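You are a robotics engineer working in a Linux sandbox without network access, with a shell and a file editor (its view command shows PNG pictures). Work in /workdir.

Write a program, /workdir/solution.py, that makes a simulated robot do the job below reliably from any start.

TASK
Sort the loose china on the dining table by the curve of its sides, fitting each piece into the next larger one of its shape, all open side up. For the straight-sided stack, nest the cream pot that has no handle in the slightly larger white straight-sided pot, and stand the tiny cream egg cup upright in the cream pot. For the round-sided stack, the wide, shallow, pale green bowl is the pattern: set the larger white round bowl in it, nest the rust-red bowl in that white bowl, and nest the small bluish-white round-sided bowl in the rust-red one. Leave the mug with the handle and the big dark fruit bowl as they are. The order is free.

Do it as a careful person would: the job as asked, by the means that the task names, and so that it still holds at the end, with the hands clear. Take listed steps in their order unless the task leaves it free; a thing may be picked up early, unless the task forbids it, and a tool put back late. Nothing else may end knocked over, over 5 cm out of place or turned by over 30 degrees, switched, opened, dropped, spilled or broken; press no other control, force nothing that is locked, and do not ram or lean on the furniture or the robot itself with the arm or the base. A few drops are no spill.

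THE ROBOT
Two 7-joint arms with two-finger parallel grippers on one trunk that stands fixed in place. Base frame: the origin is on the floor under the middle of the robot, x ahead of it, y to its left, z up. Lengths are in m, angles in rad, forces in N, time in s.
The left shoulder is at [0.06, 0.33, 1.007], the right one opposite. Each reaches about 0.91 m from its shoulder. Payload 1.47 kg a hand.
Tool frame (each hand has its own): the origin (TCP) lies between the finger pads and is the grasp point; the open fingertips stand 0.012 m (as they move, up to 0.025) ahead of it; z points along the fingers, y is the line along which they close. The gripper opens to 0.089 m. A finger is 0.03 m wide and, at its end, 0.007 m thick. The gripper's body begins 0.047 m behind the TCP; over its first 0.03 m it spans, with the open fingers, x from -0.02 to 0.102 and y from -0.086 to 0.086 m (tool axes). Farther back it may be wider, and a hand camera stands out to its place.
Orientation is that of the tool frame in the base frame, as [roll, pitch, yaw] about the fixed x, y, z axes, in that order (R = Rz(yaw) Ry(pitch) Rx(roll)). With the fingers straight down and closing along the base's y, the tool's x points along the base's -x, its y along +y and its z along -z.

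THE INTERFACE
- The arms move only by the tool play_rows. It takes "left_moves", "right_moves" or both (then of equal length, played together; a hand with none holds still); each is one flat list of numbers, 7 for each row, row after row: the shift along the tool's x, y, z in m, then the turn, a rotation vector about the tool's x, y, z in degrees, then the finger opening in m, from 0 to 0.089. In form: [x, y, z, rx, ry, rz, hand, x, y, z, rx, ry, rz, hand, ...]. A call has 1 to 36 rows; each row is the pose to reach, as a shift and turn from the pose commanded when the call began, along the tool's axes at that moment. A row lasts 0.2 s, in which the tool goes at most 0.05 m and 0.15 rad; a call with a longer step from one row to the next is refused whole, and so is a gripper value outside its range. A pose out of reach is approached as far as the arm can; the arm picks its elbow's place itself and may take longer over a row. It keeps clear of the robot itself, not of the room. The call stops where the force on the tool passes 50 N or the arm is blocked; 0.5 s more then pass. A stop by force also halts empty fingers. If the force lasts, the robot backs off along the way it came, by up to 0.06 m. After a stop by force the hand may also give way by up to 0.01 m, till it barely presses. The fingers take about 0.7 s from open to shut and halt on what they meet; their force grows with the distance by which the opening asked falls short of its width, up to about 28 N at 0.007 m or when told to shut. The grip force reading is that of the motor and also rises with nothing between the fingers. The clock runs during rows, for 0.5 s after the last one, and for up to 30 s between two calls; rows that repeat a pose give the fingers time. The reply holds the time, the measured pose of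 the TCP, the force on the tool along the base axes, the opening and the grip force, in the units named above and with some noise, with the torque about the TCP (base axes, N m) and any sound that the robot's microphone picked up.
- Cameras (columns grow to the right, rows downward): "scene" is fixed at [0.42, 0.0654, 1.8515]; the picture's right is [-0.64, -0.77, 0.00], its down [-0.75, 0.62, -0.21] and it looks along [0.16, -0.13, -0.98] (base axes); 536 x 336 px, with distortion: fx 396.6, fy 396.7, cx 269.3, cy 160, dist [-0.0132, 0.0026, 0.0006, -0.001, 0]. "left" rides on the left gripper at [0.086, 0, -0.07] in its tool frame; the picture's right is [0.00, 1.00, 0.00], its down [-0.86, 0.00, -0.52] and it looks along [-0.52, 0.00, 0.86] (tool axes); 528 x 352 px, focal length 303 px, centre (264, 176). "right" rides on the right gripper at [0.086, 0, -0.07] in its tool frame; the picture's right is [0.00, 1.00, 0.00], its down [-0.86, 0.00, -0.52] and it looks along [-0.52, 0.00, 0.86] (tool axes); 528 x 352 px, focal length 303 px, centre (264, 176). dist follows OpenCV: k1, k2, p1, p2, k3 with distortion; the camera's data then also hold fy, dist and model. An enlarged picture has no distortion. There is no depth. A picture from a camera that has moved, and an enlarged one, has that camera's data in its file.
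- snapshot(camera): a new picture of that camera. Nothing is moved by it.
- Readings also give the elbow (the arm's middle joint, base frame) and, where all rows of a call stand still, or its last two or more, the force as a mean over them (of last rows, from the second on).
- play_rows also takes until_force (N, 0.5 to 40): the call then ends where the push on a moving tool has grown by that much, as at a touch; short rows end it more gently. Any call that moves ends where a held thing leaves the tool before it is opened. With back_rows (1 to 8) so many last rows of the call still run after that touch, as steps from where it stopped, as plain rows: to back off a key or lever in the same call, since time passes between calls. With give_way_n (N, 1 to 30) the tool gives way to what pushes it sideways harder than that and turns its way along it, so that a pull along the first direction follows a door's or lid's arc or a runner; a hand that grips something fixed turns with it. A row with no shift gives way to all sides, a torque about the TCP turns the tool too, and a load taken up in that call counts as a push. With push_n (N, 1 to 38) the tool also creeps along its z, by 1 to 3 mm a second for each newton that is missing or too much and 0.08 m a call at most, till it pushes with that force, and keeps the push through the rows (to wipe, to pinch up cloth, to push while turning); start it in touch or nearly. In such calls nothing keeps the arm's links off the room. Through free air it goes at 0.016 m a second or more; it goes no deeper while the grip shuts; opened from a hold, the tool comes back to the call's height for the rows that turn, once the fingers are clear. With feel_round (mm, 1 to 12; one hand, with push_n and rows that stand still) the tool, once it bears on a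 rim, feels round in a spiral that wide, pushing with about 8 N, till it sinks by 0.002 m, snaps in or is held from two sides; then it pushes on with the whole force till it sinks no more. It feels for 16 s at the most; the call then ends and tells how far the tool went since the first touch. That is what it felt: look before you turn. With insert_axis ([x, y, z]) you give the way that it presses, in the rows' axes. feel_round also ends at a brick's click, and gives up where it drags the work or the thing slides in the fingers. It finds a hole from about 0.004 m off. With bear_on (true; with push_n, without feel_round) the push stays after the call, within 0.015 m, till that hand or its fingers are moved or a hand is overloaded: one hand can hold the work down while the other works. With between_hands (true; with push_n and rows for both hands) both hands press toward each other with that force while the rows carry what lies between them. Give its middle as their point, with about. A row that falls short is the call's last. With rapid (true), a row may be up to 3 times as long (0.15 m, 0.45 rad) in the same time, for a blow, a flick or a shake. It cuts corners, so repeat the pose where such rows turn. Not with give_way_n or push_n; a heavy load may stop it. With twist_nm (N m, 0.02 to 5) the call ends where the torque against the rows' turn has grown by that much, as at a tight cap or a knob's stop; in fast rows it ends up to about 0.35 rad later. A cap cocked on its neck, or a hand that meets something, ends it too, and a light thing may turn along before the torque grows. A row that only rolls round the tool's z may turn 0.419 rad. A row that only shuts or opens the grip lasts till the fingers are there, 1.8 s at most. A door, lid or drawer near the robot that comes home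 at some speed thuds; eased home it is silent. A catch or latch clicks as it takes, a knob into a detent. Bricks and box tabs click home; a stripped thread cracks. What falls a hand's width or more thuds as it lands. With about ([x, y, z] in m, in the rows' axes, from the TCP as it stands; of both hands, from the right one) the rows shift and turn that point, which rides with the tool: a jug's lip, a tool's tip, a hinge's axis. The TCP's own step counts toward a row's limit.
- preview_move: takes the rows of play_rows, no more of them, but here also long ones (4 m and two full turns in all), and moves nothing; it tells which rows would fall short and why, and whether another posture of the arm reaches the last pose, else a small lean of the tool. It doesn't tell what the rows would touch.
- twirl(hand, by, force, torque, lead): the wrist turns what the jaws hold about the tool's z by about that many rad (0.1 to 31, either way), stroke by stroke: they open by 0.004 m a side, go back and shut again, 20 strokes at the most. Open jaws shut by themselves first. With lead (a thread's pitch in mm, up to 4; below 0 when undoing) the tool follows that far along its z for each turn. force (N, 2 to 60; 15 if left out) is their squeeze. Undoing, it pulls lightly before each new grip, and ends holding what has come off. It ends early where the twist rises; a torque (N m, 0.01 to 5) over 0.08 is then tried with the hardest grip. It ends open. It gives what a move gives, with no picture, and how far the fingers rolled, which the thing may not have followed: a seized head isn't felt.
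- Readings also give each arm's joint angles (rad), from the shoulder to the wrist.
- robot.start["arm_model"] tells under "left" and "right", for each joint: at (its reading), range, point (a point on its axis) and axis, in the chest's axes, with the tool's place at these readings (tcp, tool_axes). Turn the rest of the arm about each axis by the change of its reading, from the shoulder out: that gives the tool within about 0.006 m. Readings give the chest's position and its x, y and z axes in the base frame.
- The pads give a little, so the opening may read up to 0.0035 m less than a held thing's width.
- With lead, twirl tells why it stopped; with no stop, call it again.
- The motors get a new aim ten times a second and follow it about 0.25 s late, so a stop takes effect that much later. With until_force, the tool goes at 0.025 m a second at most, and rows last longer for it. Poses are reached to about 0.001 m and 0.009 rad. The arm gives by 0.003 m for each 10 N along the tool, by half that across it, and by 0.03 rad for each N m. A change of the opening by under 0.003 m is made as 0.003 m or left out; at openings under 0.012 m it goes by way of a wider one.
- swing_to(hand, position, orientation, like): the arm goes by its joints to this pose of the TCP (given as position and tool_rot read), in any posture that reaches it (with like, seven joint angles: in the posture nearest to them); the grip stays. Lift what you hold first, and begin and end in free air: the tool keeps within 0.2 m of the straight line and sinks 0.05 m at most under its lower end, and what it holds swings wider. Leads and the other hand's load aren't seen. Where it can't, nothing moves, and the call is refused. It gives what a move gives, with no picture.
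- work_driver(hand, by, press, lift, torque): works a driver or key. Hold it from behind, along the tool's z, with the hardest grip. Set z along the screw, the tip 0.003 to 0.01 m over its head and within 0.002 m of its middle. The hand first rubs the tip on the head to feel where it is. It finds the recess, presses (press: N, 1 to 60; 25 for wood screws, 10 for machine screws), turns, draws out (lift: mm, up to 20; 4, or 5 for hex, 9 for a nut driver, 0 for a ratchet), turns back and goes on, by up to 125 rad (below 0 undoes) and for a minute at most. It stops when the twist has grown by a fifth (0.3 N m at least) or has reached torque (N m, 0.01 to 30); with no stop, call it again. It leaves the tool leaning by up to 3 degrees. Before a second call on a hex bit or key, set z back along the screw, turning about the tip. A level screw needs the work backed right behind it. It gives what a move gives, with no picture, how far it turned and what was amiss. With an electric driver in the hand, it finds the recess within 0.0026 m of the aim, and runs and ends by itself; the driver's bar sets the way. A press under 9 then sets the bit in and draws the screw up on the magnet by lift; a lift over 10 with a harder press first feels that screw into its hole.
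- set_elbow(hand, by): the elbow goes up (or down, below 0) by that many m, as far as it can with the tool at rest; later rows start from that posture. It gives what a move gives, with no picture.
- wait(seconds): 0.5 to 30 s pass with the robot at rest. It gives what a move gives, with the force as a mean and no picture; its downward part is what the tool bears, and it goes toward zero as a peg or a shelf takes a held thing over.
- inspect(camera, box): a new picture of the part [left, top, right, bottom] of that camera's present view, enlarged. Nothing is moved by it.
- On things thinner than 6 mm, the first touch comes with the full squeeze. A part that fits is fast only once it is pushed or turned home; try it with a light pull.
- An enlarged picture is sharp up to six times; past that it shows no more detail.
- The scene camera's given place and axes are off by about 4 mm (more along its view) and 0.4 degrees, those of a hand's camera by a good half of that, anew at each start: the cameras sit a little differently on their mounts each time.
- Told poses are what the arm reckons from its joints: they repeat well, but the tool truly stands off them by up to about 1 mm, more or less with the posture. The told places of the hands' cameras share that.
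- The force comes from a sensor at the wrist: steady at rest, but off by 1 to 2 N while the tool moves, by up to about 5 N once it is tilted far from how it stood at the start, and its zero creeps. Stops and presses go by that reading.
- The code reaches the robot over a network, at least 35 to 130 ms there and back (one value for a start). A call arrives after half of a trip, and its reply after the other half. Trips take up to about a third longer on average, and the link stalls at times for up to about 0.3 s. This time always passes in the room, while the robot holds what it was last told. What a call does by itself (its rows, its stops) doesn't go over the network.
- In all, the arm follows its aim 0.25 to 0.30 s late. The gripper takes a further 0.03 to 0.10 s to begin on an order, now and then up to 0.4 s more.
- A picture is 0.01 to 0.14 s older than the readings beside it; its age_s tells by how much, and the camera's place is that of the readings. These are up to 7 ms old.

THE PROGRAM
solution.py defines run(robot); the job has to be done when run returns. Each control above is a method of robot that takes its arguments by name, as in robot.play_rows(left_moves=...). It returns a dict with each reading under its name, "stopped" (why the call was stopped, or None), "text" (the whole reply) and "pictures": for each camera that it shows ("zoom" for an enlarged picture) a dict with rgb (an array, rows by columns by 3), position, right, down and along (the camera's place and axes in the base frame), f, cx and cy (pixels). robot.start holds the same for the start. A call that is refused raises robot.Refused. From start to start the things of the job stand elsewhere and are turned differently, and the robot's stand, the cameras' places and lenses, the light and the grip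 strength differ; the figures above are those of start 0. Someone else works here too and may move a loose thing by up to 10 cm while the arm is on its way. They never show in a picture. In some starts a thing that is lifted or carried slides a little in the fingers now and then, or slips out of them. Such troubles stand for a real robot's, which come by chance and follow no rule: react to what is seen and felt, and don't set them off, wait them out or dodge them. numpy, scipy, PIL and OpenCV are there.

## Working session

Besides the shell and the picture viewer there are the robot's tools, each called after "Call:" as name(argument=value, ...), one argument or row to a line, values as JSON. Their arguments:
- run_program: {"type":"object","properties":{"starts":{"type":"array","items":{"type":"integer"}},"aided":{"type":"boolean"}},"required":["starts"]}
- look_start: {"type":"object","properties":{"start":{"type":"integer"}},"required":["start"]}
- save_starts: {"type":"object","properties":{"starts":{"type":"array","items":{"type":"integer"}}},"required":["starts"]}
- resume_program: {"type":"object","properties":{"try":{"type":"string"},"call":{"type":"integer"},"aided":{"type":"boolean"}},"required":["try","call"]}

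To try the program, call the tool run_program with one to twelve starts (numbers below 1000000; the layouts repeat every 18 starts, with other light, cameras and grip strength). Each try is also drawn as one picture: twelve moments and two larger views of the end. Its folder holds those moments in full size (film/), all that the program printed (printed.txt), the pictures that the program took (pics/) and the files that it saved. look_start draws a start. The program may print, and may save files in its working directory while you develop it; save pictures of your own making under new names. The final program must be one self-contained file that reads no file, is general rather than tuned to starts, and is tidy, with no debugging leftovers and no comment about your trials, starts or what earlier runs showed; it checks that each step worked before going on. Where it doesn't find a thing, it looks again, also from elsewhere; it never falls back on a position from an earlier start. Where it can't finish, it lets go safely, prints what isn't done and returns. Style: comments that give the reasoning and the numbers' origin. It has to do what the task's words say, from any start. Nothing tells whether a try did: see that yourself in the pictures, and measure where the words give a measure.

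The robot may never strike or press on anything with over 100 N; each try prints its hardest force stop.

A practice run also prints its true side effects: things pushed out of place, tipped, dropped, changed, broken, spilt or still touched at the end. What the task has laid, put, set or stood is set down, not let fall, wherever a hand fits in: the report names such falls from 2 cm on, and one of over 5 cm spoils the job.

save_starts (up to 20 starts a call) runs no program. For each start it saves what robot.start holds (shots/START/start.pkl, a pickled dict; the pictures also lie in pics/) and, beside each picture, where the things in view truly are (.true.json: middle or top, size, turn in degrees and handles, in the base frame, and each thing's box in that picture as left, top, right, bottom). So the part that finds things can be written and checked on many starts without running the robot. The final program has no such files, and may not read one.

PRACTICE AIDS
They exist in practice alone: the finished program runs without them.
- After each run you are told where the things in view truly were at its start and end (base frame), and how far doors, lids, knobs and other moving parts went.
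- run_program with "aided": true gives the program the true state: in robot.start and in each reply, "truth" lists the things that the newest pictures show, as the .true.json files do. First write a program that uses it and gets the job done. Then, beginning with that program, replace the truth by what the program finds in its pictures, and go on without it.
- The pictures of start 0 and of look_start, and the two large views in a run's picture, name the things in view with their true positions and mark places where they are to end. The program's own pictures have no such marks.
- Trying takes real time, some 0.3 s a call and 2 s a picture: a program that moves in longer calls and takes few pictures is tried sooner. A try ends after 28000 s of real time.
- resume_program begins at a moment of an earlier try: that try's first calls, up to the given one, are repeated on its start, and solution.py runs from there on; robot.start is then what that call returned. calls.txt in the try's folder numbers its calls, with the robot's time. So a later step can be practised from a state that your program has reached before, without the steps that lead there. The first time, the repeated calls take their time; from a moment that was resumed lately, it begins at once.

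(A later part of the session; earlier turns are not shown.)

```bash
cd /workdir; cat src/p2_see.py src/p3_find.py src/p4_survey.py; cat build.sh dev/last.sh
```

```text
# ---------------------------------------------------------------------------- pictures

class View:
    """A picture and its camera, whose place may be known better than it is told."""

    def __init__(self, picture, origin=None):
        self.origin = np.asarray(picture["position"] if origin is None else origin, float)
        self.axes = np.array([picture[k] for k in ("right", "down", "along")], float)
        self.focal = np.array([picture["f"], picture.get("fy", picture["f"])])
        self.middle = np.array([picture["cx"], picture["cy"]]) - 0.5   # as array indices
        self.dist = picture.get("dist")
        self.rgb = np.asarray(picture["rgb"], np.float32)
        smooth = cv2.GaussianBlur(self.rgb, (0, 0), 0.8)    # against the sensor's grain
        du, dv = (cv2.Sobel(smooth, -1, *order, scale=1 / 8) for order in ((1, 0), (0, 1)))
        # Gradient products over all three colours: cream on wood differs in hue alone.
        # The fourth layer is 1 where the picture counts, 0 where something stands in front.
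        self.layers = np.dstack([(du * du).mean(2), (du * dv).mean(2), (dv * dv).mean(2),
                                 np.ones(self.rgb.shape[:2], np.float32)])
        # Red over green is about 1.0 on white china, 1.2 on the wood and 1.8 on the red bowl.
        self.redness = np.clip(((smooth[..., 0] + 4) / (smooth[..., 1] + 4) - 1.15) / 0.25, 0, 1)

    def project(self, points):
        local = (points - self.origin) @ self.axes.T
        flat = local[..., :2] / np.maximum(local[..., 2:], 0.005)
        if self.dist is not None:
            k1, k2, p1, p2, k3 = self.dist
            x, y = flat[..., 0], flat[..., 1]
            r2 = x * x + y * y
            radial = 1 + r2 * (k1 + r2 * (k2 + r2 * k3))
            flat = np.stack([x * radial + 2 * p1 * x * y + p2 * (r2 + 2 * x * x),
                             y * radial + p1 * (r2 + 2 * y * y) + 2 * p2 * x * y], -1)
        return flat * self.focal + self.middle

    @staticmethod
    def sample(image, pixels):
        """The image's values at rows of pixels; 0 outside it."""
        grid = pixels.reshape(-1, pixels.shape[-2], 2).astype(np.float32)
        values = cv2.remap(image, grid, None, cv2.INTER_LINEAR)
        return values.reshape(pixels.shape[:-1] + image.shape[2:])

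    def hide(self, points):
        """Leaves out what lies behind the convex body with these corners."""
        mask = np.zeros(self.rgb.shape[:2], np.uint8)
        outline = cv2.convexHull(np.int32(np.clip(self.project(points), -4000, 4000)))
        cv2.fillConvexPoly(mask, outline, 1)
        self.layers[cv2.dilate(mask, np.ones((5, 5), np.uint8)) > 0] = 0

    def blurred(self, sigma):
        """The view with its edges spread out, so that a rough guess already scores."""
        view = copy(self)
        view.layers = cv2.GaussianBlur(self.layers, (0, 0), sigma)
        return view

    def edge(self, pixels, direction):
        """How surely (0 to 1) an edge runs through the pixels that way, and if they count."""
        uu, uv, vv, counts = np.moveaxis(self.sample(self.layers, pixels), -1, 0)
        a, b = direction[..., 0], direction[..., 1]
        along = np.sqrt(np.maximum(uu * a * a + 2 * uv * a * b + vv * b * b, 0))
        across = np.sqrt(np.maximum(uu + vv - along * along, 0))
        # 6 grey levels a pixel is about three times what the wood's grain gives.
        return np.maximum(across - along, 0) / (across + 6), counts

    def rim_score(self, kind, centres, axes, count=72):
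        """How well rims at these places match the picture, and what share of each is in view."""
        out, tangent = spokes(axes, count)
        centres, axes = centres[..., None, :], axes[..., None, :]
        outer = centres + kind.radius * out - BEVEL * axes
        pixels = self.project(outer)
        direction = unit(self.project(outer + 1e-4 * tangent) - pixels + 1e-9)
        score, counts = self.edge(pixels, direction)
        # The crest and the inner edge are fainter, but they tell which edge is the outer one.
        crest = self.project(outer - WALL / 2 * out + BEVEL * axes)
        inner = self.project(outer - WALL * out)
        fainter = np.maximum(self.edge(crest, direction)[0], self.edge(inner, direction)[0])
        score = (0.55 * score + 0.45 * fainter) * counts
        if kind is RED_BOWL:    # nested, it has a much brighter rim 5 mm outside its own
            score *= 0.35 + 0.8 * self.sample(self.redness, crest)
        seen = counts.mean(-1)
        return score.mean(-1) / np.maximum(seen, 0.25), seen    # a short arc proves little

    def outline_score(self, kind, centres, axes, count=48):
        """How well pots match the picture by their rim, foot and sides, whichever way they lie."""
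        out, tangent = spokes(axes, count)
        centres, axes, foot = centres[:, None], axes[:, None], kind.base + WALL
        sight = self.origin - centres
        ahead, near = (sight * axes).sum(-1), (sight * out).sum(-1) > 0
        # Each part is a row of points, the stretch that each stands for, and whether it shows.
        arc = 2 * np.pi / count * tangent
        parts = [(centres + kind.radius * out - BEVEL * axes, kind.radius * arc,
                  near | (ahead > 0)),
                 (centres + foot * out - (kind.height - BEVEL) * axes, foot * arc,
                  near | (ahead < -kind.height))]
        shares = np.linspace(0.1, 0.9, count // 4)[:, None]
        for side in (1, -1):
            across = side * unit(np.cross(axes, sight))
            down = (foot - kind.radius) * across - kind.height * axes
            line = centres + kind.radius * across + shares * down
            parts.append((line, np.broadcast_to(down / len(shares), line.shape),
                          np.ones(line.shape[:2], bool)))
        points, stretches, shows = map(np.hstack, zip(*parts))
        pixels = self.project(points)
        runs = self.project(points + 0.01 * stretches) - pixels + 1e-9
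        score, counts = self.edge(pixels, unit(runs))
        weights = np.linalg.norm(runs, axis=-1) * shows
        seen = np.maximum((weights * counts).sum(1), 0.7 * weights.sum(1))  # a part proves less
        return (weights * counts * score).sum(1) / seen


def best_fit(score, start, spread, rounds=14, count=160):
    """Climbs from `start` to the parameters with the best score (cross-entropy method)."""
    random = np.random.default_rng(0)
    mean, cov = np.array(start, float), np.diag(np.square(spread))
    best = (-np.inf, mean)
    for _ in range(rounds):
        trials = random.multivariate_normal(mean, cov, count, method="eigh")
        trials[0] = best[1]
        scores = score(trials)
        order = np.argsort(-scores)[:count // 8]
        best = (scores[order[0]], trials[order[0]])
        steps = trials[order] - mean
        mean, cov = trials[order].mean(0), 0.3 * cov + 0.7 * steps.T @ steps / len(steps)
    return best


def fit_rim(view, guess, sideways, lengthways, tilt):
    """The piece near `guess` that fits the picture best, its score and its share in view.

    The three spreads say how far off the guess may well be: across its axis and along it (m)
    and in tilt (degrees). They are the width of the search and of a mild pull toward the guess.
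    """
    kind = guess.kind
    frame = np.vstack([spokes(guess.axis, 4)[0][:2], guess.axis])
    spread = np.array([sideways, sideways, lengthways, np.radians(tilt), np.radians(tilt)])

    def place(q):
        return guess.centre + q[..., :3] @ frame, unit(guess.axis + q[..., 3:] @ frame[:2])

    def score(q, count=72):
        return view.rim_score(kind, *place(q), count)[0] - 0.006 * np.square(q / spread).sum(-1)

    # An edge is only about 3 pixels wide, so seeds come from a grid of half that pitch.
    pitch = 1.5 * np.linalg.norm(guess.centre - view.origin) / view.focal[0]
    pitch = max(pitch, sideways / 10)
    steps = np.arange(-2.2 * sideways, 2.2 * sideways + pitch / 2, pitch)
    heights = lengthways * np.array([-1.0, 0.0, 1.0] if lengthways > 0.002 else [0.0])
    grid = np.stack(np.meshgrid(steps, steps, heights, [0.0], [0.0]), -1).reshape(-1, 5)
    scores, fits = score(grid, 36), []
    for _ in range(3):
        seed = grid[np.argmax(scores)]
        fits.append(best_fit(score, seed, np.r_[[1.5 * pitch] * 2, 0.6 * spread[2:]]))
        scores[np.linalg.norm(grid[:, :2] - seed[:2], axis=1) < 3 * pitch] = -1
    piece = Piece(kind, *place(max(fits, key=lambda fit: fit[0])[1]))
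    return (piece, *view.rim_score(kind, piece.centre, piece.axis))


def best_places(match, views, kind, centres, axes):
    """The pieces that match all the views best, climbed to from these guesses, with their scores.

    `match` rates many places of a piece in one view.
    """
    scale = np.repeat([1, kind.radius], 3)      # how far each parameter moves the rim

    def score(views, q, count=48):
        values = [match(view, kind, q[:, :3], unit(q[:, 3:]), count) for view in views]
        return (np.min(values, 0) * 2 + np.max(values, 0)) / 3

    def climb(views, start, reach):
        return best_fit(lambda q: score(views, q), start, reach / scale, 10)

    coarse = [view.blurred(3) for view in views]
    guesses = np.hstack([centres, axes])
    scores = np.hstack([score(coarse, part, 16) for part in np.array_split(guesses, 60)])
    for _ in range(20):
        seed = guesses[np.argmax(scores)]
        scores[np.linalg.norm((guesses - seed) * scale, axis=1) < 0.015] = -1
        value, q = climb(views, climb(coarse, seed, 0.004)[1], 0.0015)
        piece = Piece(kind, q[:3], unit(q[3:]))
        if piece.lift > -0.008:
            yield piece, value


def search_rim(views, guess, others):
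    """Seeks a piece that may have slid away or come to lean on another. Returns it and its score.

    One view leaves open whether an edge is the rim's outer one or the inner one of a nearer rim,
    and which way an ellipse is tilted. Two views from places apart settle both.
    """
    def match(view, kind, centres, axes, count):
        value, seen = view.rim_score(kind, centres, axes, count)
        facing = (axes * unit(view.origin - centres)).sum(1)
        # A rim half hidden or seen edge-on would match any stretch of edge.
        return value * np.minimum(seen / 0.6, 1) * np.clip(facing / 0.4, 0, 1)

    kind, random, count = guess.kind, np.random.default_rng(0), 300000
    tilt = np.radians(60) * random.random(count)
    axes = tilted(tilt, random.uniform(0, 2 * np.pi, count))
    centres = guess.centre + random.normal(0, 0.04, (count, 3))
    centres[:, 2] = rest_height(kind, tilt) + 0.04 * random.random(count)   # up on a wall
    fits = [(guess, 0)]
    for piece, value in best_places(match, views, kind, centres, axes):
        if piece.stands:
            fits.append((upright(piece, piece.centre[2]), value))
        elif piece.touches(others):     # else it would have nothing to rest on
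            fits.append((piece, value))
    return max(fits, key=lambda fit: fit[1])


def search_outline(views, guess, others):
    """Seeks a pot that has toppled, on the table or on other china. Returns it and its score."""
    kind, random, count = guess.kind, np.random.default_rng(0), 200000
    flat = np.radians(90 - kind.lean)

    def match(view, kind, centres, axes, count):    # in doubt, it lies flat on the table
        off = ((centres[:, 2] - rest_height(kind, flat)) ** 2
               + (kind.height * (axes[:, 2] - np.cos(flat))) ** 2)
        return view.outline_score(kind, centres, axes, count) + 0.05 * np.exp(-off / 0.004 ** 2)

    loose = np.arange(count) % 2    # half of the guesses are turned any way, and may be higher
    tilt = np.where(loose, np.arccos(random.uniform(-1, 1, count)), flat)
    axes = tilted(tilt, random.uniform(0, 2 * np.pi, count))
    centres = guess.middle + random.normal(0, 0.025, (count, 3)) + kind.height / 2 * axes
    centres[:, 2] = rest_height(kind, tilt) + 0.05 * loose * random.random(count) ** 2
    fits = [(guess, 0)]
    for piece, value in best_places(match, views, kind, centres, axes):
        if piece.lift < 0.006:
            fits.append((piece, value))
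        elif piece.touches(others):     # whose rims match a part of any outline by chance
            fits.append((piece, value - 0.07))
    return max(fits, key=lambda fit: fit[1])


# Straight stretches of a wide-open finger's outline as its own camera sees them, in the tool
# frame with y counted from the pad: the tip, the plate's back, the pad's far side and its end.
# Each has the direction that leads off the finger.
FINGER_OUTLINE = np.array([
    [(0.0151, 0.0020, 0.0109), (0.0151, 0.0069, 0.0109), (0, 0, 1)],
    [(0.0151, 0.0079, 0.0094), (0.0151, 0.0079, 0.0019), (0, 1, 0)],
    [(-0.0151, 0.0006, 0.0084), (-0.0151, 0.0006, -0.0106), (0, -1, 0)],
    [(0.0121, 0.0006, 0.0114), (-0.0121, 0.0006, 0.0114), (0, -1, 0)]])


def camera_mount(picture, position, rotation, opening):
    """Where a hand's camera truly sits in the tool frame, judged by the wide-open fingers."""
    view = View(picture)
    grey = cv2.GaussianBlur(view.rgb.mean(2), (0, 0), 1.0)
    points, normals = [], []
    for mirror in ([1, 1, 1], [1, -1, 1]):
        for first, last, off in FINGER_OUTLINE:
            line = (np.linspace(first, last, 8) + [0, opening / 2, 0]) * mirror
            line = position + line @ rotation.T
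            pixels = view.project(line)
            normal = unit((pixels[-1] - pixels[0])[::-1] * [1, -1])
            outside = view.project(line[0] + 0.001 * rotation @ (off * mirror)) - pixels[0]
            points.extend(line)
            normals.extend([normal * np.sign(normal @ outside)] * len(line))
    points, normals = np.array(points), 1.2 * np.array(normals)

    def contrast(shifts):
        pixels = view.project(points - (shifts @ rotation.T)[:, None])
        rise = view.sample(grey, pixels + normals) - view.sample(grey, pixels - normals)
        return np.sqrt(np.maximum(rise, 0)).mean(1)

    steps = np.arange(-0.008, 0.0081, 0.0008)   # the mounts scatter by 2 mm; four times that
    grid = np.stack(np.meshgrid(steps, steps, steps), -1).reshape(-1, 3)
    value, shift = best_fit(contrast, grid[np.argmax(contrast(grid))], [0.0006] * 3)
    told = (view.origin - position) @ rotation
    return told + shift if value > 5 else told      # dark fingers on a light ground give 7 to 10


class TopView:
    """The fixed camera's picture, redrawn as a map of the level plane at one height."""
    PITCH = 0.0025                  # about one pixel of that camera on the table
    CORNER = np.array([0.25, -0.9])  # with SIZE: all that either arm can reach ahead
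    SIZE = (360, 720)

    def __init__(self, view, height):
        self.view, self.height = view, height
        cells = np.stack(np.meshgrid(*map(np.arange, self.SIZE), indexing="ij"), -1)
        self.points = np.dstack([self.CORNER + cells * self.PITCH, np.full(self.SIZE, height)])
        self.pixels = view.project(self.points)
        self.rgb = view.sample(view.rgb, self.pixels)

    def rings(self, kinds, count=32):
        """For each kind, the places that look most like a rim of its size, with their scores."""
        totals = {kind: 0.0 for kind in kinds}
        for angle in np.linspace(0, np.pi, count // 2, endpoint=False):
            ahead = self.view.project(self.points + 1e-4 * level(angle + np.pi / 2))
            edges = self.view.edge(self.pixels, unit(ahead - self.pixels))[0].astype(np.float32)
            for kind in kinds:
                for side in (1, -1):
                    # At this scale the rim's edges merge; the inner is the stronger on pots.
                    pair = []
                    for radius in (kind.radius, kind.radius - WALL):
                        dx, dy = side * radius / self.PITCH * level(angle)[:2]
                        pair.append(cv2.warpAffine(edges, np.array([[1, 0, -dy], [0, 1, -dx]]),
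                                                   self.SIZE[::-1]))
                    totals[kind] += (np.maximum(*pair) + np.add(*pair) / 2) / 2 / count
        found = {}
        for kind, total in totals.items():
            peaks = np.argwhere((total == cv2.dilate(total, np.ones((9, 9)))) & (total > 0.2))
            peaks = sorted(map(tuple, peaks), key=lambda peak: -total[peak])[:15]
            found[kind] = [(total[peak], self.points[peak]) for peak in peaks]
        return found


def along_ray(view, point, height):
    """The point at that height which the camera sees in the same place."""
    ray = point - view.origin
    return view.origin + ray * (height - view.origin[2]) / ray[..., 2:]


def tone(rgb):
    """Brightness, redness (over green) and blueness (over green) as logarithms."""
    r, g, b = np.moveaxis(np.log(np.asarray(rgb) + 4), -1, 0)
    return np.stack([g, r - g, b - g], -1)


def tones(view, piece):
    """The tone of a piece's inner wall and of its floor."""
    kind, out = piece.kind, spokes(piece.axis, 24)[0]
    # The wall is read on the half that faces the camera, 6 and 12 mm under the rim.
    facing = out[np.argsort(out @ (view.origin - piece.centre))[:12]]
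    wall = [piece.centre - depth * piece.axis
            + (kind.radius - WALL - depth * np.tan(np.radians(kind.lean))) * facing
            for depth in (0.006, 0.012)]
    # On a slanting view the near wall hides part of the floor, so look a little farther.
    middle = piece.foot + kind.floor * piece.axis
    middle = 0.7 * middle + 0.3 * along_ray(view, piece.centre, middle[2])
    floor = [middle + kind.base * share * out for share in (0.2, 0.4)]
    return np.array([tone(np.median(view.sample(view.rgb, view.project(np.vstack(part))), 0))
                     for part in (wall, floor)])


# ---------------------------------------------------------------------------- the survey

# Tones of the inner wall and the floor relative to the wood, which cancels light and colour cast.
TONES = {WHITE_POT: [[0.04, -0.19, 0.30], [-0.17, -0.20, 0.31]],
         CREAM_POT: [[0.14, -0.11, 0.13], [-0.52, -0.08, 0.07]],
         EGG_CUP: [[-0.30, -0.09, 0.09], [-1.02, -0.08, 0.07]],
         GREEN_BOWL: [[-0.09, -0.27, 0.20], [0.12, -0.26, 0.20]],
         WHITE_BOWL: [[0.28, -0.16, 0.25], [0.26, -0.16, 0.24]],
         RED_BOWL: [[-0.63, 0.46, -0.06], [-0.69, 0.40, 0.02]],
         SMALL_BOWL: [[0.10, -0.20, 0.31], [0.13, -0.20, 0.31]]}
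POT_OUTSIDE = [0.30, -0.13, 0.16]     # the same for the side or foot of a toppled one
TONE_SCATTER = np.array([[0.12, 0.04, 0.04], [0.16, 0.04, 0.04]])
LIKELY = 0.3    # for a rim's score less its misfit in tone; wood grain stays under this
ASTRAY = 0.18   # a piece may be moved by 0.1 m, and one that slips may skid on by a bowl's radius


class Survey:
    """What one picture of the table shows: the pieces that are open to view, and bare wood."""

    def __init__(self, robot, camera, view, heights, known):
        """`heights` has the kinds to look for, with the heights at which their rims should be.

        A piece that is `known` is sought only as far round as it can have been moved or fallen.
        """
        self.view = view
        top = TopView(view, TABLE + 0.053)      # the loose rims lie within 8 mm of this height
        ahead = (abs(top.points[..., 0] - 0.75) < 0.2) & (abs(top.points[..., 1]) < 0.35)
        seen = tone(top.rgb[ahead & top.rgb.any(2)])
        # China and napkins cover up to half of that, and nearly all of them are bluer than wood.
        self.wood = np.median(seen[seen[:, 2] <= np.median(seen[:, 2])], 0)
        zooms, rated = [], []
        for kind, rings in top.rings(list(heights)).items():
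            guesses = [(score, Piece(kind, along_ray(view, point, heights[kind]), UP))
                       for score, point in rings]
            guesses = sorted(((score - self.off_tone(guess), guess) for score, guess in guesses
                              if apart(guess.centre, known.get(kind, guess).centre) < ASTRAY),
                             key=lambda pair: -pair[0])
            for value, guess in guesses[:3]:
                if value < LIKELY:
                    break
                zoom = next((z for place, z in zooms if apart(place, guess.centre) < 0.03), None)
                if zoom is None:
                    zoom = self.enlarge(robot, camera, guess)
                    zooms.append((guess.centre, zoom))
                piece, score, _ = fit_rim(zoom, guess, 0.003, 0.002, 1)
                rated.append((score - self.off_tone(piece), piece))
        self.pieces = {}
        for value, piece in sorted(rated, key=lambda pair: -pair[0]):
            taken = any(apart(piece.centre, other.centre) < max(piece.kind.radius, kind.radius)
                        for kind, other in self.pieces.items())
            if value > LIKELY and piece.kind not in self.pieces and not taken:
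                self.pieces[piece.kind] = piece

    def off_tone(self, piece):
        """What a piece's colour takes off its rim's score."""
        miss = tones(self.view, piece) - self.wood - TONES[piece.kind]
        return 0.04 * np.linalg.norm(miss / TONE_SCATTER)

    def enlarge(self, robot, camera, piece):
        """A view of the piece with a margin, at about 0.5 mm a pixel for the small ones."""
        scale = self.view.focal[0] / np.linalg.norm(piece.centre - self.view.origin)
        half = scale * max(0.085, piece.kind.radius + 0.03) * np.array([1.6, 1])
        middle, size = self.view.project(piece.centre), self.view.rgb.shape[1::-1]
        box = np.r_[np.maximum(middle - half, 0), np.minimum(middle + half, size)]
        picture = robot.inspect(camera=camera, box=[int(side) for side in box])["pictures"]["zoom"]
        return View(picture, self.view.origin)

    def toppled(self, kind, others):
        """Places where a pot seems to lie on its side or stand on its head, the likeliest first."""
        view = self.view.blurred(0.8)
        for other in others:
            view.hide(other.hull())
        axes = np.vstack([level(np.radians(np.arange(0, 180, 15))), -UP])
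        patch, rated = 0.008 * spokes(UP, 6)[0], []
        for x in np.arange(0.45, 1.0, 0.004):       # as far as the arms reach
            cells = np.array([(x, y, TABLE + kind.radius) for y in np.arange(-0.55, 0.55, 0.004)])
            seen = tone(np.median(view.sample(view.rgb, view.project(cells[:, None] + patch)), 1))
            miss = np.linalg.norm((seen - self.wood - POT_OUTSIDE) / TONE_SCATTER[0], axis=1)
            centres = (cells[:, None] + kind.height / 2 * axes).reshape(-1, 3)
            scores = view.outline_score(kind, centres, np.tile(axes, (len(cells), 1)), 16)
            rated.extend(zip(scores.reshape(len(cells), -1).max(1) - 0.04 * miss, cells))
        places = []
        for value, cell in sorted(rated, key=lambda pair: -pair[0]):
            if value > 0.9 * LIKELY and all(apart(cell, place) > 0.05 for place in places):
                places.append(cell)
        return places[:2]

    def bare(self, points):
        """Whether the camera sees wood, lit or shaded, through these points: nothing is there."""
        rgb = self.view.sample(self.view.rgb, self.view.project(points))
        seen = tone(rgb) - self.wood
        seen[..., 1] *= rgb[..., 0] < 245       # overexposed wood loses its redness
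        return (abs(seen[..., 0] + 0.15) < 0.5) & (abs(seen[..., 1:]) < 0.1).all(-1)


class Table:
    """What is known of the table and of the china on it."""

    def __init__(self):
        self.pieces = {}        # each as it was last seen
        self.survey = None      # the fixed camera's last
        self.front = np.inf     # the top reaches at least this near the robot: a piece stood there

    def take(self, survey):
        self.survey = survey
        self.pieces.update(survey.pieces)

    def note(self, piece):
        """Takes in a piece that a hand's camera has measured."""
        survey = self.survey
        rough = survey.pieces.pop(piece.kind, None)
        if rough and apart(rough.centre, piece.centre) < 0.03 and piece.tilt < 5:
            # The fixed camera errs by up to 2 cm, but by much the same all over the table.
            error = (piece.centre - rough.centre) * [1, 1, 0]
            survey.view.origin = survey.view.origin + error
            survey.pieces = {kind: other.shifted(error) for kind, other in survey.pieces.items()}
            self.take(survey)
        self.pieces[piece.kind] = piece
        if piece.tilt < 9:
            self.front = min(self.front, piece.foot[0] - piece.kind.base)

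    def others(self, kind):
        return [piece for piece in self.pieces.values() if piece.kind is not kind]

    def cluttered(self, points):
        """Whether something other than the china may be at these points."""
        china = [apart(along_ray(self.survey.view, points, piece.centre[2]), piece.centre)
                 < piece.kind.radius + 0.02 for piece in self.pieces.values()]
        return ~(self.survey.bare(points) | np.any(china, 0))
#!/bin/sh
cd /workdir; if [ "$1" = dev ]; then cat src/p*.py dev/wrap.py $2 > solution.py; else cat src/p*.py > solution.py; fi; python3 -m py_compile solution.py && rm -rf __pycache__; wc -l solution.py
#!/bin/sh
# compact view of the newest N runs; second argument: full
for r in $(ls -d /workdir/runs/* | tail -${1:-1}); do echo "== $r"
if [ -n "$2" ]; then grep -v '^$' $r/printed.txt | grep -v -e SURVEYfit -e ' swing ' -e preview | sed 's/ q\[[^]]*\]//' | cut -c1-170
else grep -v '^$' $r/printed.txt | grep -E 'SEARCH|TURN|DROP|^[A-Za-z]|SOUND|File' | sed 's/ q\[[^]]*\]//' | cut -c1-170; fi; done
```

```bash
cd /workdir; cat dev/wrap.py; cat dev/drop2.py dev/loop.py; ls runs/041_start426 runs/041_start426/film; grep -v '^$' runs/041_start426/printed.txt | grep -E 'SEARCH|TURN|DROP|^[A-Za-z]|SOUND|File' | sed 's/ q\[[^]]*\]//' | cut -c1-190
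```

```text
# ======== dev logging (not part of the final program)
import pickle as _pk, time as _tm, traceback as _tb, sys as _sys
_TN={'egg cup':EGG_CUP,'sugar pot':CREAM_POT,'sugar basin':WHITE_POT,'dessert dish':SMALL_BOWL,'soup bowl':RED_BOWL,'cereal bowl':WHITE_BOWL,'pasta bowl':GREEN_BOWL}
_LOG=[]; _S={'truth':{},'n':0,'t':0}
def _true(kind):
    for n,o in _S['truth'].items():
        if _TN.get(n) is kind: return o
def _brief(o): return f"{o['name']} {o.get('centre')} tilt {o.get('tilt')} z {o.get('foot_top_z')}"
class _Proxy:
    def __init__(s,r): s._r=r; s.start=r.start; s.Refused=r.Refused; s._note(r.start)
    def _note(s,rep):
        for o in rep.get('truth') or []: _S['truth'][o['name']]=o
        _S['t']=rep.get('t',_S['t'])
    def __getattr__(s,name):
        f=getattr(s._r,name)
        def call(**k):
            rep=f(**k); _S['n']+=1; s._note(rep)
            pics={c:{**p,'rgb':cv2.imencode('.png',np.asarray(p['rgb'])[:,:,::-1])[1]} for c,p in (rep.get('pictures') or {}).items()}
            _LOG.append(dict(n=_S['n'],call=name,args=k,rep={**{a:b for a,b in rep.items() if a not in('pictures','arm_model')},'pictures':pics}))
            if name in('play_rows','swing_to'):
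                h=k.get('hand') or ('left' if 'left_moves' in k else 'right')
                hold=''
                if (rep[h+'_opening']<0.03 or _S.get('wide')) and _S.get('kind') and _true(_S['kind']):
                    o=_true(_S['kind']); hold=f" | {o['centre']} tilt {o['tilt']} z {o['foot_top_z']}"
                print(f"   #{_S['n']} t{rep['t']:.1f} {name[:5]} {h[0]} {len(k.get(h+'_moves',[]))//7}r p{rep[h+'_position']} F{rep[h+'_force']} q{np.round(rep[h+'_joint angles'],1).tolist()} op {rep[h+'_opening']} {rep[h+'_finger_force']}{hold} {(rep['stopped'] or '')[:50]}{' SOUND '+str(rep['sound']) if rep.get('sound') else ''}")
            if name=='preview_move' and 'fall short' in rep['text']: print('   preview',rep['text'][:300])
            return rep
        return call
_fit_rim=fit_rim
def fit_rim(view,guess,*a,**k):
    r=_fit_rim(view,guess,*a,**k); o=_true(guess.kind); p=r[0]; err=''
    if o and o.get('centre'):
        mid=p.centre-p.axis*p.kind.height/2; err=f"err {np.round((mid-o['centre'])*1e3,1)} true tilt {o['tilt']}"
    _LOG.append(dict(n=_S['n'],call='fit',kind=guess.kind.name,guess=(guess.centre,guess.axis),spread=a,fit=(p.centre,p.axis),score=r[1],seen=r[2],origin=view.origin,truth=dict(_S['truth'])))
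    print(f"     {'SURVEY' if view.origin[2]>1.5 else ''}fit #{_S['n']} {guess.kind.name} at {np.round(p.centre,3)} moved {np.round((p.centre-guess.centre)*1e3,1)} tilt {p.tilt:.1f} score {r[1]:.2f} seen {r[2]:.2f} {err}")
    return r
_pick=Job.pick
def _pick2(self,plan,piece,*a,**k):
    _S['kind']=piece.kind
    print(f"  PLAN {plan.arm.name} side {plan.pinch.side} slant {np.degrees(plan.pinch.slant):.0f} pick {np.degrees(plan.pick):.0f} put {np.degrees(plan.put):.0f} cost {plan.cost:.1f}")
    return _pick(self,plan,piece,*a,**k)
Job.pick=_pick2
_run=run
def run(robot):
    np.set_printoptions(suppress=True,legacy='1.25'); t0=_tm.time()
    try: _run(_Proxy(robot))
    except Exception: _tb.print_exc(file=_sys.stdout)
    finally:
        _pk.dump(_LOG,open('log.pkl','wb')); print('robot t',_S['t'],'calls',_S['n'],'cpu',round(_tm.process_time()),'real',round(_tm.time()-t0)); print('\n'*1700)
_search_rim=search_rim
def search_rim(views,guess,others):
    t0=_tm.process_time(); r=_search_rim(views,guess,others); o=_true(guess.kind); p=r[0]; err=''
    if o and o.get('centre'):
        mid=p.centre-p.axis*p.kind.height/2; err=f"err {np.round((mid-o['centre'])*1e3,1)} true tilt {o['tilt']}"
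    _LOG.append(dict(n=_S['n'],call='search',kind=guess.kind.name,guess=(guess.centre,guess.axis),others=[(q.kind.name,q.centre,q.axis) for q in others],fit=(p.centre,p.axis),score=r[1],origins=[v.origin for v in views],truth=dict(_S['truth'])))
    print(f"     SEARCH #{_S['n']} {guess.kind.name} at {np.round(p.centre,3)} moved {np.round((p.centre-guess.centre)*1e3,1)} tilt {p.tilt:.1f} score {r[1]:.2f} {err} cpu {_tm.process_time()-t0:.0f}")
    return r
_call_limit=1100
_survey=Job.survey
def _survey2(self):
    if _S['n']>_call_limit or _S['t']>1000: raise RuntimeError('dev limit')
    return _survey(self)
Job.survey=_survey2
_search_outline=search_outline
def search_outline(views,guess,others):
    t0=_tm.process_time(); r=_search_outline(views,guess,others); o=_true(guess.kind); p=r[0]; err=''
    if o and o.get('centre'): err=f"err {np.round((p.middle-o['centre'])*1e3,1)} true tilt {o['tilt']}"
    _LOG.append(dict(n=_S['n'],call='search',what='outline',kind=guess.kind.name,guess=(guess.centre,guess.axis),others=[(q.kind.name,q.centre,q.axis) for q in others],fit=(p.centre,p.axis),score=r[1],origins=[v.origin for v in views],truth=dict(_S['truth'])))
    print(f"     SEARCH outline #{_S['n']} {guess.kind.name} at {np.round(p.middle,3)} tilt {p.tilt:.1f} az {np.degrees(np.arctan2(p.axis[1],p.axis[0])):.0f} score {r[1]:.2f} {err}")
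    return r
_turn_poses=turn_poses
def turn_poses(t,p,table):
    held=t.pick.holding(p); r=t.put.carrying(held); z=t.pick.rotation[:,2]; _S['kind']=p.kind; _S['wide']=True
    print(f"  TURN {t.arm.name} cost {t.cost:.1f} w {t.width:.3f} lengthways {abs(held.axis[1]):.2f} picklean {np.degrees(np.arccos(-z[2])):.0f} aside {held.middle[0]:.3f} put h {np.degrees(t.put.heading):.0f} lean {np.degrees(np.arccos(-t.put.rotation[2,2])):.0f} -> tilt {r.tilt:.0f} az {np.degrees(np.arctan2(r.axis[1],r.axis[0])):.0f} at {np.round(r.middle,3)}")
    return _turn_poses(t,p,table)
_pushes=pushes
def pushes(arms,p,*a):
    _S['kind']=p.kind; return _pushes(arms,p,*a)

# ======== dev: forced drops in motion near the host, then views
_carry=Job.carry; _rng=np.random.default_rng(); _CNT=Counter()
class _Stop(Exception): pass
def _views(job,kind):
    job.survey(); o=_true(kind); p=np.array(o['centre']); v=job.table.survey.view
    last=job.table.pieces[kind]
    _LOG.append(dict(call='state',n=_S['n'],kind=kind.name,last=(last.centre,last.axis),scene_origin=v.origin,truth=dict(_S['truth']),pieces={k.name:(q.centre,q.axis) for k,q in job.table.pieces.items()}))
    c=v.project(last.centre); size=v.rgb.shape[1::-1]
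    job.robot.inspect(camera='scene',box=[int(x) for x in np.r_[np.maximum(c-[110,70],0),np.minimum(c+[110,70],size)]])
    print('  PARKED at call',_S['n'])
    view=None
    for i in range(2):
        arm=job.look_at(p+[0,0,0.02]+_rng.normal(0,0.005,3),unlike=view); view=arm.look()
        _LOG.append(dict(call='view',n=_S['n'],origin=view.origin,pose=(arm.pose.position,arm.pose.rotation),cam=arm.name,truth=dict(_S['truth'])))
def _carry2(self,arm,goal,heading):
    k=goal.kind
    if 'victim' not in _S: _S['victim']=_VICTIM()
    if goal.foot[2]<TABLE+0.003 or k is not _S['victim'] or _CNT[k]>=_NDROP: return _carry(self,arm,goal,heading)
    host=HOSTS[k][-1]; piece=arm.pose.carrying(self.held); _CNT[k]+=1
    way=route(piece,goal,self.table)
    if piece.tilt>9: arm.move(arm.pose.shifted(way[0]-piece.centre),step=0.01)
    poses=carry_poses(self.held,way,arm.pose.heading,heading,0.022)
    d=_rng.uniform(0.0,0.05+k.radius+0.02)
    poses=arm.line(poses[0],0.02,self.held.centre)+poses[1:]+[poses[-1]]*3
    n=([0]+[i for i,p in enumerate(poses) if apart(p.carrying(self.held).centre,goal.centre)>d])[-1]
    n=max(n,2)
    if n>15: arm.go(poses[:n-15]); poses=poses[n-15:]; n=15
    m=arm.rows(poses[:n+3])[arm.name+'_moves']
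    for i in range(max(n-1,0),n+3):
        if 7*i+6<len(m): m[7*i+6]=0.018
    arm.reply=arm.robot.play_rows(**{arm.name+'_moves':m}); arm.grip(0.02); arm.grip(0)
    arm.robot.snapshot(camera='scene'); arm.robot.snapshot(camera=arm.name)
    o=_true(k); print(f"  DROP {k.name} at {d:.3f} -> off host {apart(np.array(o['centre']),goal.centre):.3f} z {o['centre'][2]} tilt {o['tilt']}")
    _S['dropped']=k
    raise Trouble("forced drop")
Job.carry=_carry2
_VICTIM=lambda: EGG_CUP if _rng.random()<0.7 else CREAM_POT
_NDROP=3
ROUNDS=24
_transfer=Job.transfer
def _transfer2(self,plan,piece,goal,host):
    try: return _transfer(self,plan,piece,goal,host)
    except Trouble:
        k=_S.pop('dropped',None)
        if k and _true(k)['tilt']<8 and _true(k)['centre'][2]>0.79 and _CNT[k]<_NDROP:
            # in place: take it out again
            self.survey(); p,_=self.locate(k,loose=False)
            spot=standing(k,piece.centre); pl=self.choose(plans(self.arms,p,spot,self.table),p,spot)
            _transfer(self,pl,p,spot,None)
        raise
Job.transfer=_transfer2
_call_limit=2000
def _survey2(self):
    if _S['n']>900: raise RuntimeError('dev limit')
    return _survey(self)
Job.survey=_survey2
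def _go(robot):
    print('RESULT',Job(robot).build(STACKS[0]))
_run=_go
runs/041_start426:
calls.txt
film
film.png
log.pkl
pics
printed.txt
solution.py

runs/041_start426/film:
00_0s.png
01_32s.png
02_62s.png
03_102s.png
04_159s.png
05_231s.png
06_312s.png
07_414s.png
08_486s.png
09_565s.png
10_641s.png
11_687s.png
The right arm sets the cream pot in the white pot.
The right arm sets the egg cup in the cream pot.
  DROP egg cup at 0.009 -> off host 0.185 z 0.782 tilt 86
Setback: forced drop.
     SEARCH #76 egg cup at [ 0.784 -0.151  0.835] moved [ -8.4 -22.7  27.5] tilt 41.1 score 0.44 err [  45.8 -185.8   35.4] true tilt 86 cpu 5
     SEARCH outline #76 egg cup at [ 0.787 -0.136  0.783] tilt 85.9 az 44 score 0.36 err [  44.4 -186.2    0.5] true tilt 86
     SEARCH #84 egg cup at [0.745 0.051 0.805] moved [ 2.9  1.3 -2.8] tilt 10.8 score 0.34 err [-2.6  1.4 -0.4] true tilt 86 cpu 5
     SEARCH outline #84 egg cup at [0.742 0.051 0.783] tilt 89.1 az 99 score 0.59 err [-1.   1.2  1.2] true tilt 86
  TURN right cost 5.9 w 0.048 lengthways 0.00 picklean 24 aside -0.000 put h 0 lean 70 -> tilt 15 az 0 at [ 0.64  -0.08   0.788]
The right arm turns the toppled egg cup.
Setback: a finger met something at the egg cup.
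     SEARCH #106 egg cup at [0.743 0.052 0.805] moved [  4.8 -23.2  21.5] tilt 0.0 score 0.33 err [ 0.2  1.7 -0.8] true tilt 86 cpu 5
     SEARCH outline #106 egg cup at [0.742 0.052 0.783] tilt 86.6 az 99 score 0.58 err [-0.9  2.4  0.6] true tilt 86
  TURN right cost 6.0 w 0.048 lengthways 0.00 picklean 24 aside 0.000 put h 0 lean 70 -> tilt 13 az 0 at [ 0.64  -0.08   0.788]
The right arm turns the toppled egg cup.
Setback: a finger met something at the egg cup.
     SEARCH #128 egg cup at [0.734 0.05  0.8  ] moved [ -4.4 -25.8  16.2] tilt 48.7 score 0.33 err [8.4 4.9 2.4] true tilt 86 cpu 5
     SEARCH outline #128 egg cup at [0.742 0.052 0.782] tilt 87.0 az 99 score 0.60 err [-0.9  2.1 -0.1] true tilt 86
  TURN right cost 6.2 w 0.048 lengthways 0.00 picklean 24 aside 0.000 put h 0 lean 70 -> tilt 13 az 0 at [ 0.64  -0.08   0.788]
The right arm turns the toppled egg cup.
Setback: a finger met something at the egg cup.
     SEARCH #150 egg cup at [0.756 0.05  0.819] moved [ 17.6 -25.4  35.7] tilt 75.0 score 0.34 err [36.3 -0.8 30.7] true tilt 86 cpu 5
     SEARCH outline #150 egg cup at [0.742 0.052 0.783] tilt 86.5 az 99 score 0.58 err [-1.1  2.4  0.6] true tilt 86
  TURN right cost 6.1 w 0.048 lengthways 0.00 picklean 24 aside 0.000 put h 0 lean 70 -> tilt 13 az 0 at [ 0.64  -0.08   0.788]
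The right arm turns the toppled egg cup.
Setback: a finger met something at the egg cup.
     SEARCH #172 egg cup at [0.745 0.051 0.805] moved [  7.  -24.6  20.9] tilt 0.0 score 0.33 err [ 2.2  1.4 -1.1] true tilt 86 cpu 5
     SEARCH outline #172 egg cup at [0.742 0.052 0.783] tilt 88.0 az 99 score 0.58 err [-0.8  1.7  1.2] true tilt 86
  TURN right cost 5.9 w 0.048 lengthways 0.00 picklean 24 aside 0.000 put h 0 lean 70 -> tilt 14 az 0 at [ 0.64  -0.08   0.788]
The right arm turns the toppled egg cup.
     SEARCH #200 egg cup at [ 0.707 -0.124  0.818] moved [ 69.5 -46.7  10.1] tilt 50.7 score 0.23 err [ 37.3 -99.7  20.9] true tilt 86 cpu 5
     SEARCH outline #200 egg cup at [ 0.657 -0.037  0.782] tilt 87.2 az 11 score 0.41 err [-0.9  1.   0.1] true tilt 86
  TURN right cost 3.8 w 0.048 lengthways 0.00 picklean 0 aside 0.000 put h 30 lean 70 -> tilt 17 az 30 at [ 0.66  -0.04   0.788]
The right arm turns the toppled egg cup.
The right arm sets the egg cup in the cream pot.
  DROP egg cup at 0.020 -> off host 0.060 z 0.787 tilt 10
Setback: forced drop.
     SEARCH #259 egg cup at [ 0.792 -0.199  0.812] moved [-0.2 -0.2  3.8] tilt 0.0 score 0.65 err [-0.6  4.7  0.7] true tilt 10 cpu 5
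The right arm sets the egg cup in the cream pot.
  DROP egg cup at 0.044 -> off host 0.185 z 0.782 tilt 86
Setback: forced drop.
     SEARCH #291 egg cup at [ 0.779 -0.292  0.827] moved [-12.5 -43.3  18.7] tilt 38.9 score 0.43 err [ -11.1 -199.6   26.1] true tilt 86 cpu 5
     SEARCH outline #291 egg cup at [ 0.786 -0.269  0.782] tilt 85.7 az -18 score 0.37 err [ -11.9 -189.1   -0.4] true tilt 86
     SEARCH #297 egg cup at [ 0.785 -0.227  0.842] moved [  -8.6 -149.    33.5] tilt 88.0 score 0.45 err [  -8.9 -170.7   58.7] true tilt 86 cpu 5
     SEARCH outline #297 egg cup at [ 0.796 -0.08   0.783] tilt 87.4 az 146 score 0.60 err [-2.   0.5  1.1] true tilt 86
  TURN right cost 9.8 w 0.052 lengthways 1.00 picklean 24 aside -0.000 put h -60 lean 0 -> tilt 85 az 30 at [ 0.66  -0.02   0.782]
The right arm turns the toppled egg cup.
     SEARCH #325 egg cup at [0.667 0.051 0.825] moved [ 6.5 71.1 17.2] tilt 45.2 score 0.22 err [21.2 71.4 26.3] true tilt 86 cpu 5
     SEARCH outline #325 egg cup at [ 0.664 -0.016  0.782] tilt 86.0 az 30 score 0.47 err [ 0.9  1.  -0.4] true tilt 86
  TURN left cost 4.4 w 0.048 lengthways 0.00 picklean 12 aside 0.000 put h 30 lean 70 -> tilt 10 az 30 at [ 0.62  -0.02   0.787]
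The left arm turns the toppled egg cup.
The right arm sets the egg cup in the cream pot.
RESULT True
robot t 686.5 calls 379 cpu 182 real 2122
```

```bash
cd /workdir; grep -v '^$' runs/041_start426/printed.txt | grep -v -e SURVEYfit -e preview | sed 's/ q\[[^]]*\]//' | cut -c1-190 | awk '/#8[0-9] /||/#9[0-9] /||/#17[0-9] /||/#18[0-9] /||/#19[0-9] /'
```

```text
     fit #80 egg cup at [0.744 0.052 0.807] moved [ 2.3  1.7 -1.4] tilt 0.2 score 0.40 seen 0.64 err [1.2 1.8 0.6] true tilt 86
   #82 t111.5 play_ l 24r p[0.7069, 0.0596, 0.9437] F[-0.3, -0.2, 0.1] op 0.0887 0.2 
   #83 t112.9 play_ l 4r p[0.7049, 0.056, 0.9432] F[-0.1, 0.0, 0.0] op 0.0887 0.1 
     SEARCH #84 egg cup at [0.745 0.051 0.805] moved [ 2.9  1.3 -2.8] tilt 10.8 score 0.34 err [-2.6  1.4 -0.4] true tilt 86 cpu 5
     SEARCH outline #84 egg cup at [0.742 0.051 0.783] tilt 89.1 az 99 score 0.59 err [-1.   1.2  1.2] true tilt 86
   #85 t127.5 swing l 0r p[0.3796, 0.58, 1.0296] F[-0.2, -0.2, -0.5] op 0.0887 0.0 
   #87 t131.7 play_ r 17r p[0.7264, -0.1409, 0.9451] F[-1.2, 1.9, 0.8] op 0.0887 0.0 
     fit #88 cream pot at [ 0.791 -0.128  0.823] moved [-0.1  1.1  1.7] tilt 0.2 score 0.75 seen 1.00 err [-0.7  0.9  2.1] true tilt 0
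     fit #88 white pot at [ 0.788 -0.126  0.819] moved [-3.2  2.4 -1. ] tilt 0.3 score 0.70 seen 1.00 err [-1.1  1.5 -1. ] true tilt 0
   #90 t136.7 play_ r 6r p[0.7031, 0.0503, 0.8748] F[-0.9, 1.2, 1.1] op 0.0615 0.1 | [0.743, 0.05, 0.782] tilt 86 z [0.748, 0.815] 
   #91 t141.6 play_ r 22r p[0.7329, 0.0507, 0.8048] F[-0.8, 1.8, 1.1] op 0.0615 0.0 | [0.743, 0.05, 0.782] tilt 86 z [0.748, 0.815] stopped in row 22 (right hand): the force on the t
   #92 t145.0 play_ r 10r p[0.7028, 0.037, 0.9088] F[-0.6, 1.8, 0.7] op 0.0615 0.1 | [0.743, 0.05, 0.782] tilt 86 z [0.748, 0.815] 
   #93 t148.3 swing r 0r p[0.3797, -0.5802, 1.0299] F[0.4, -0.2, 0.1] op 0.0615 0.0 | [0.743, 0.05, 0.782] tilt 86 z [0.748, 0.815] 
   #170 t297.7 play_ l 24r p[0.7018, 0.083, 0.9192] F[0.1, -0.4, -0.1] op 0.0887 0.0 | [0.743, 0.05, 0.782] tilt 86 z [0.748, 0.815] 
   #171 t299.1 play_ l 4r p[0.7018, 0.0821, 0.9194] F[-0.3, -0.6, 0.0] op 0.0887 0.0 | [0.743, 0.05, 0.782] tilt 86 z [0.748, 0.815] 
     SEARCH #172 egg cup at [0.745 0.051 0.805] moved [  7.  -24.6  20.9] tilt 0.0 score 0.33 err [ 2.2  1.4 -1.1] true tilt 86 cpu 5
     SEARCH outline #172 egg cup at [0.742 0.052 0.783] tilt 88.0 az 99 score 0.58 err [-0.8  1.7  1.2] true tilt 86
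   #173 t312.3 swing l 0r p[0.3799, 0.5799, 1.0302] F[0.5, -0.1, 0.3] op 0.0887 0.1 | [0.743, 0.05, 0.782] tilt 86 z [0.748, 0.815] 
   #175 t316.3 play_ r 17r p[0.7282, -0.1407, 0.9474] F[-0.9, 1.4, 1.7] op 0.0887 0.0 | [0.743, 0.05, 0.782] tilt 86 z [0.748, 0.815] 
     fit #176 cream pot at [ 0.791 -0.128  0.823] moved [-0.5  0.9  1.7] tilt 0.2 score 0.77 seen 1.00 err [-0.6  0.7  2.2] true tilt 0
     fit #176 white pot at [ 0.788 -0.126  0.819] moved [-3.   2.7 -0.8] tilt 0.3 score 0.71 seen 1.00 err [-0.8  1.5 -0.8] true tilt 0
   #178 t321.0 play_ r 6r p[0.7018, 0.0515, 0.8747] F[-0.5, 1.4, 1.2] op 0.0615 0.0 | [0.743, 0.05, 0.782] tilt 86 z [0.748, 0.815] 
   #179 t326.7 play_ r 22r p[0.7366, 0.0527, 0.7959] F[-0.4, 1.5, 1.2] op 0.0615 0.0 | [0.743, 0.05, 0.782] tilt 86 z [0.748, 0.815] 
   #180 t332.3 play_ r 1r p[0.7387, 0.0524, 0.7996] F[-0.8, 0.7, 4.7] op 0.0495 27.5 | [0.744, 0.051, 0.783] tilt 83 z [0.749, 0.817] 
   #181 t333.7 play_ r 4r p[0.7199, 0.0506, 0.8083] F[0.9, 1.3, 0.8] op 0.0488 27.4 | [0.725, 0.049, 0.792] tilt 83 z [0.757, 0.826] 
   #182 t339.1 play_ r 24r p[0.6524, -0.0187, 0.8335] F[2.3, 3.4, 3.2] op 0.0512 27.7 | [0.652, -0.019, 0.817] tilt 80 z [0.78, 0.854] 
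   #183 t342.3 play_ r 13r p[0.639, -0.0818, 0.8295] F[2.4, 0.4, 2.5] op 0.0545 28.0 | [0.64, -0.077, 0.813] tilt 79 z [0.776, 0.849] 
   #184 t345.0 play_ r 11r p[0.6246, -0.0768, 0.8212] F[-3.9, 8.1, 7.6] op 0.0055 27.4 | [0.656, -0.051, 0.782] tilt 87 z [0.748, 0.815] 
   #185 t346.2 play_ r 9r p[0.6244, -0.0768, 0.8213] F[-4.5, 4.8, 5.8] op 0.0053 27.1 | [0.656, -0.051, 0.782] tilt 87 z [0.748, 0.815] stopped in row 3 (right hand): the force on the to
   #186 t347.8 play_ r 1r p[0.6241, -0.0771, 0.8215] F[-2.8, 5.0, 2.6] op 0.0615 0.5 | [0.654, -0.038, 0.782] tilt 84 z [0.754, 0.811] 
   #187 t349.6 play_ r 6r p[0.5682, -0.0763, 0.8403] F[-3.1, 5.8, 2.0] op 0.0615 0.0 | [0.658, -0.037, 0.782] tilt 86 z [0.754, 0.81] 
   #188 t351.7 play_ r 7r p[0.5498, -0.0858, 0.9095] F[-3.2, 5.4, 1.4] op 0.0615 0.0 | [0.658, -0.038, 0.782] tilt 86 z [0.754, 0.81] 
   #189 t354.7 swing r 0r p[0.3798, -0.5803, 1.0304] F[0.0, 0.3, 0.0] op 0.0615 0.1 | [0.658, -0.038, 0.782] tilt 86 z [0.754, 0.81] 
   #196 t360.5 play_ r 17r p[0.6462, -0.0738, 0.9487] F[0.4, -0.2, 0.0] op 0.0887 0.0 | [0.658, -0.038, 0.782] tilt 86 z [0.754, 0.81] 
     fit #197 egg cup at [ 0.626 -0.056  0.808] moved [-11.7  20.7  -0.1] tilt 0.0 score 0.12 seen 1.00 err [-31.9 -18.2   1.9] true tilt 86
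   #199 t364.1 play_ r 14r p[0.6008, -0.0842, 0.944] F[-0.4, 0.5, 1.1] op 0.0887 0.1 | [0.658, -0.038, 0.782] tilt 86 z [0.754, 0.81] 
```

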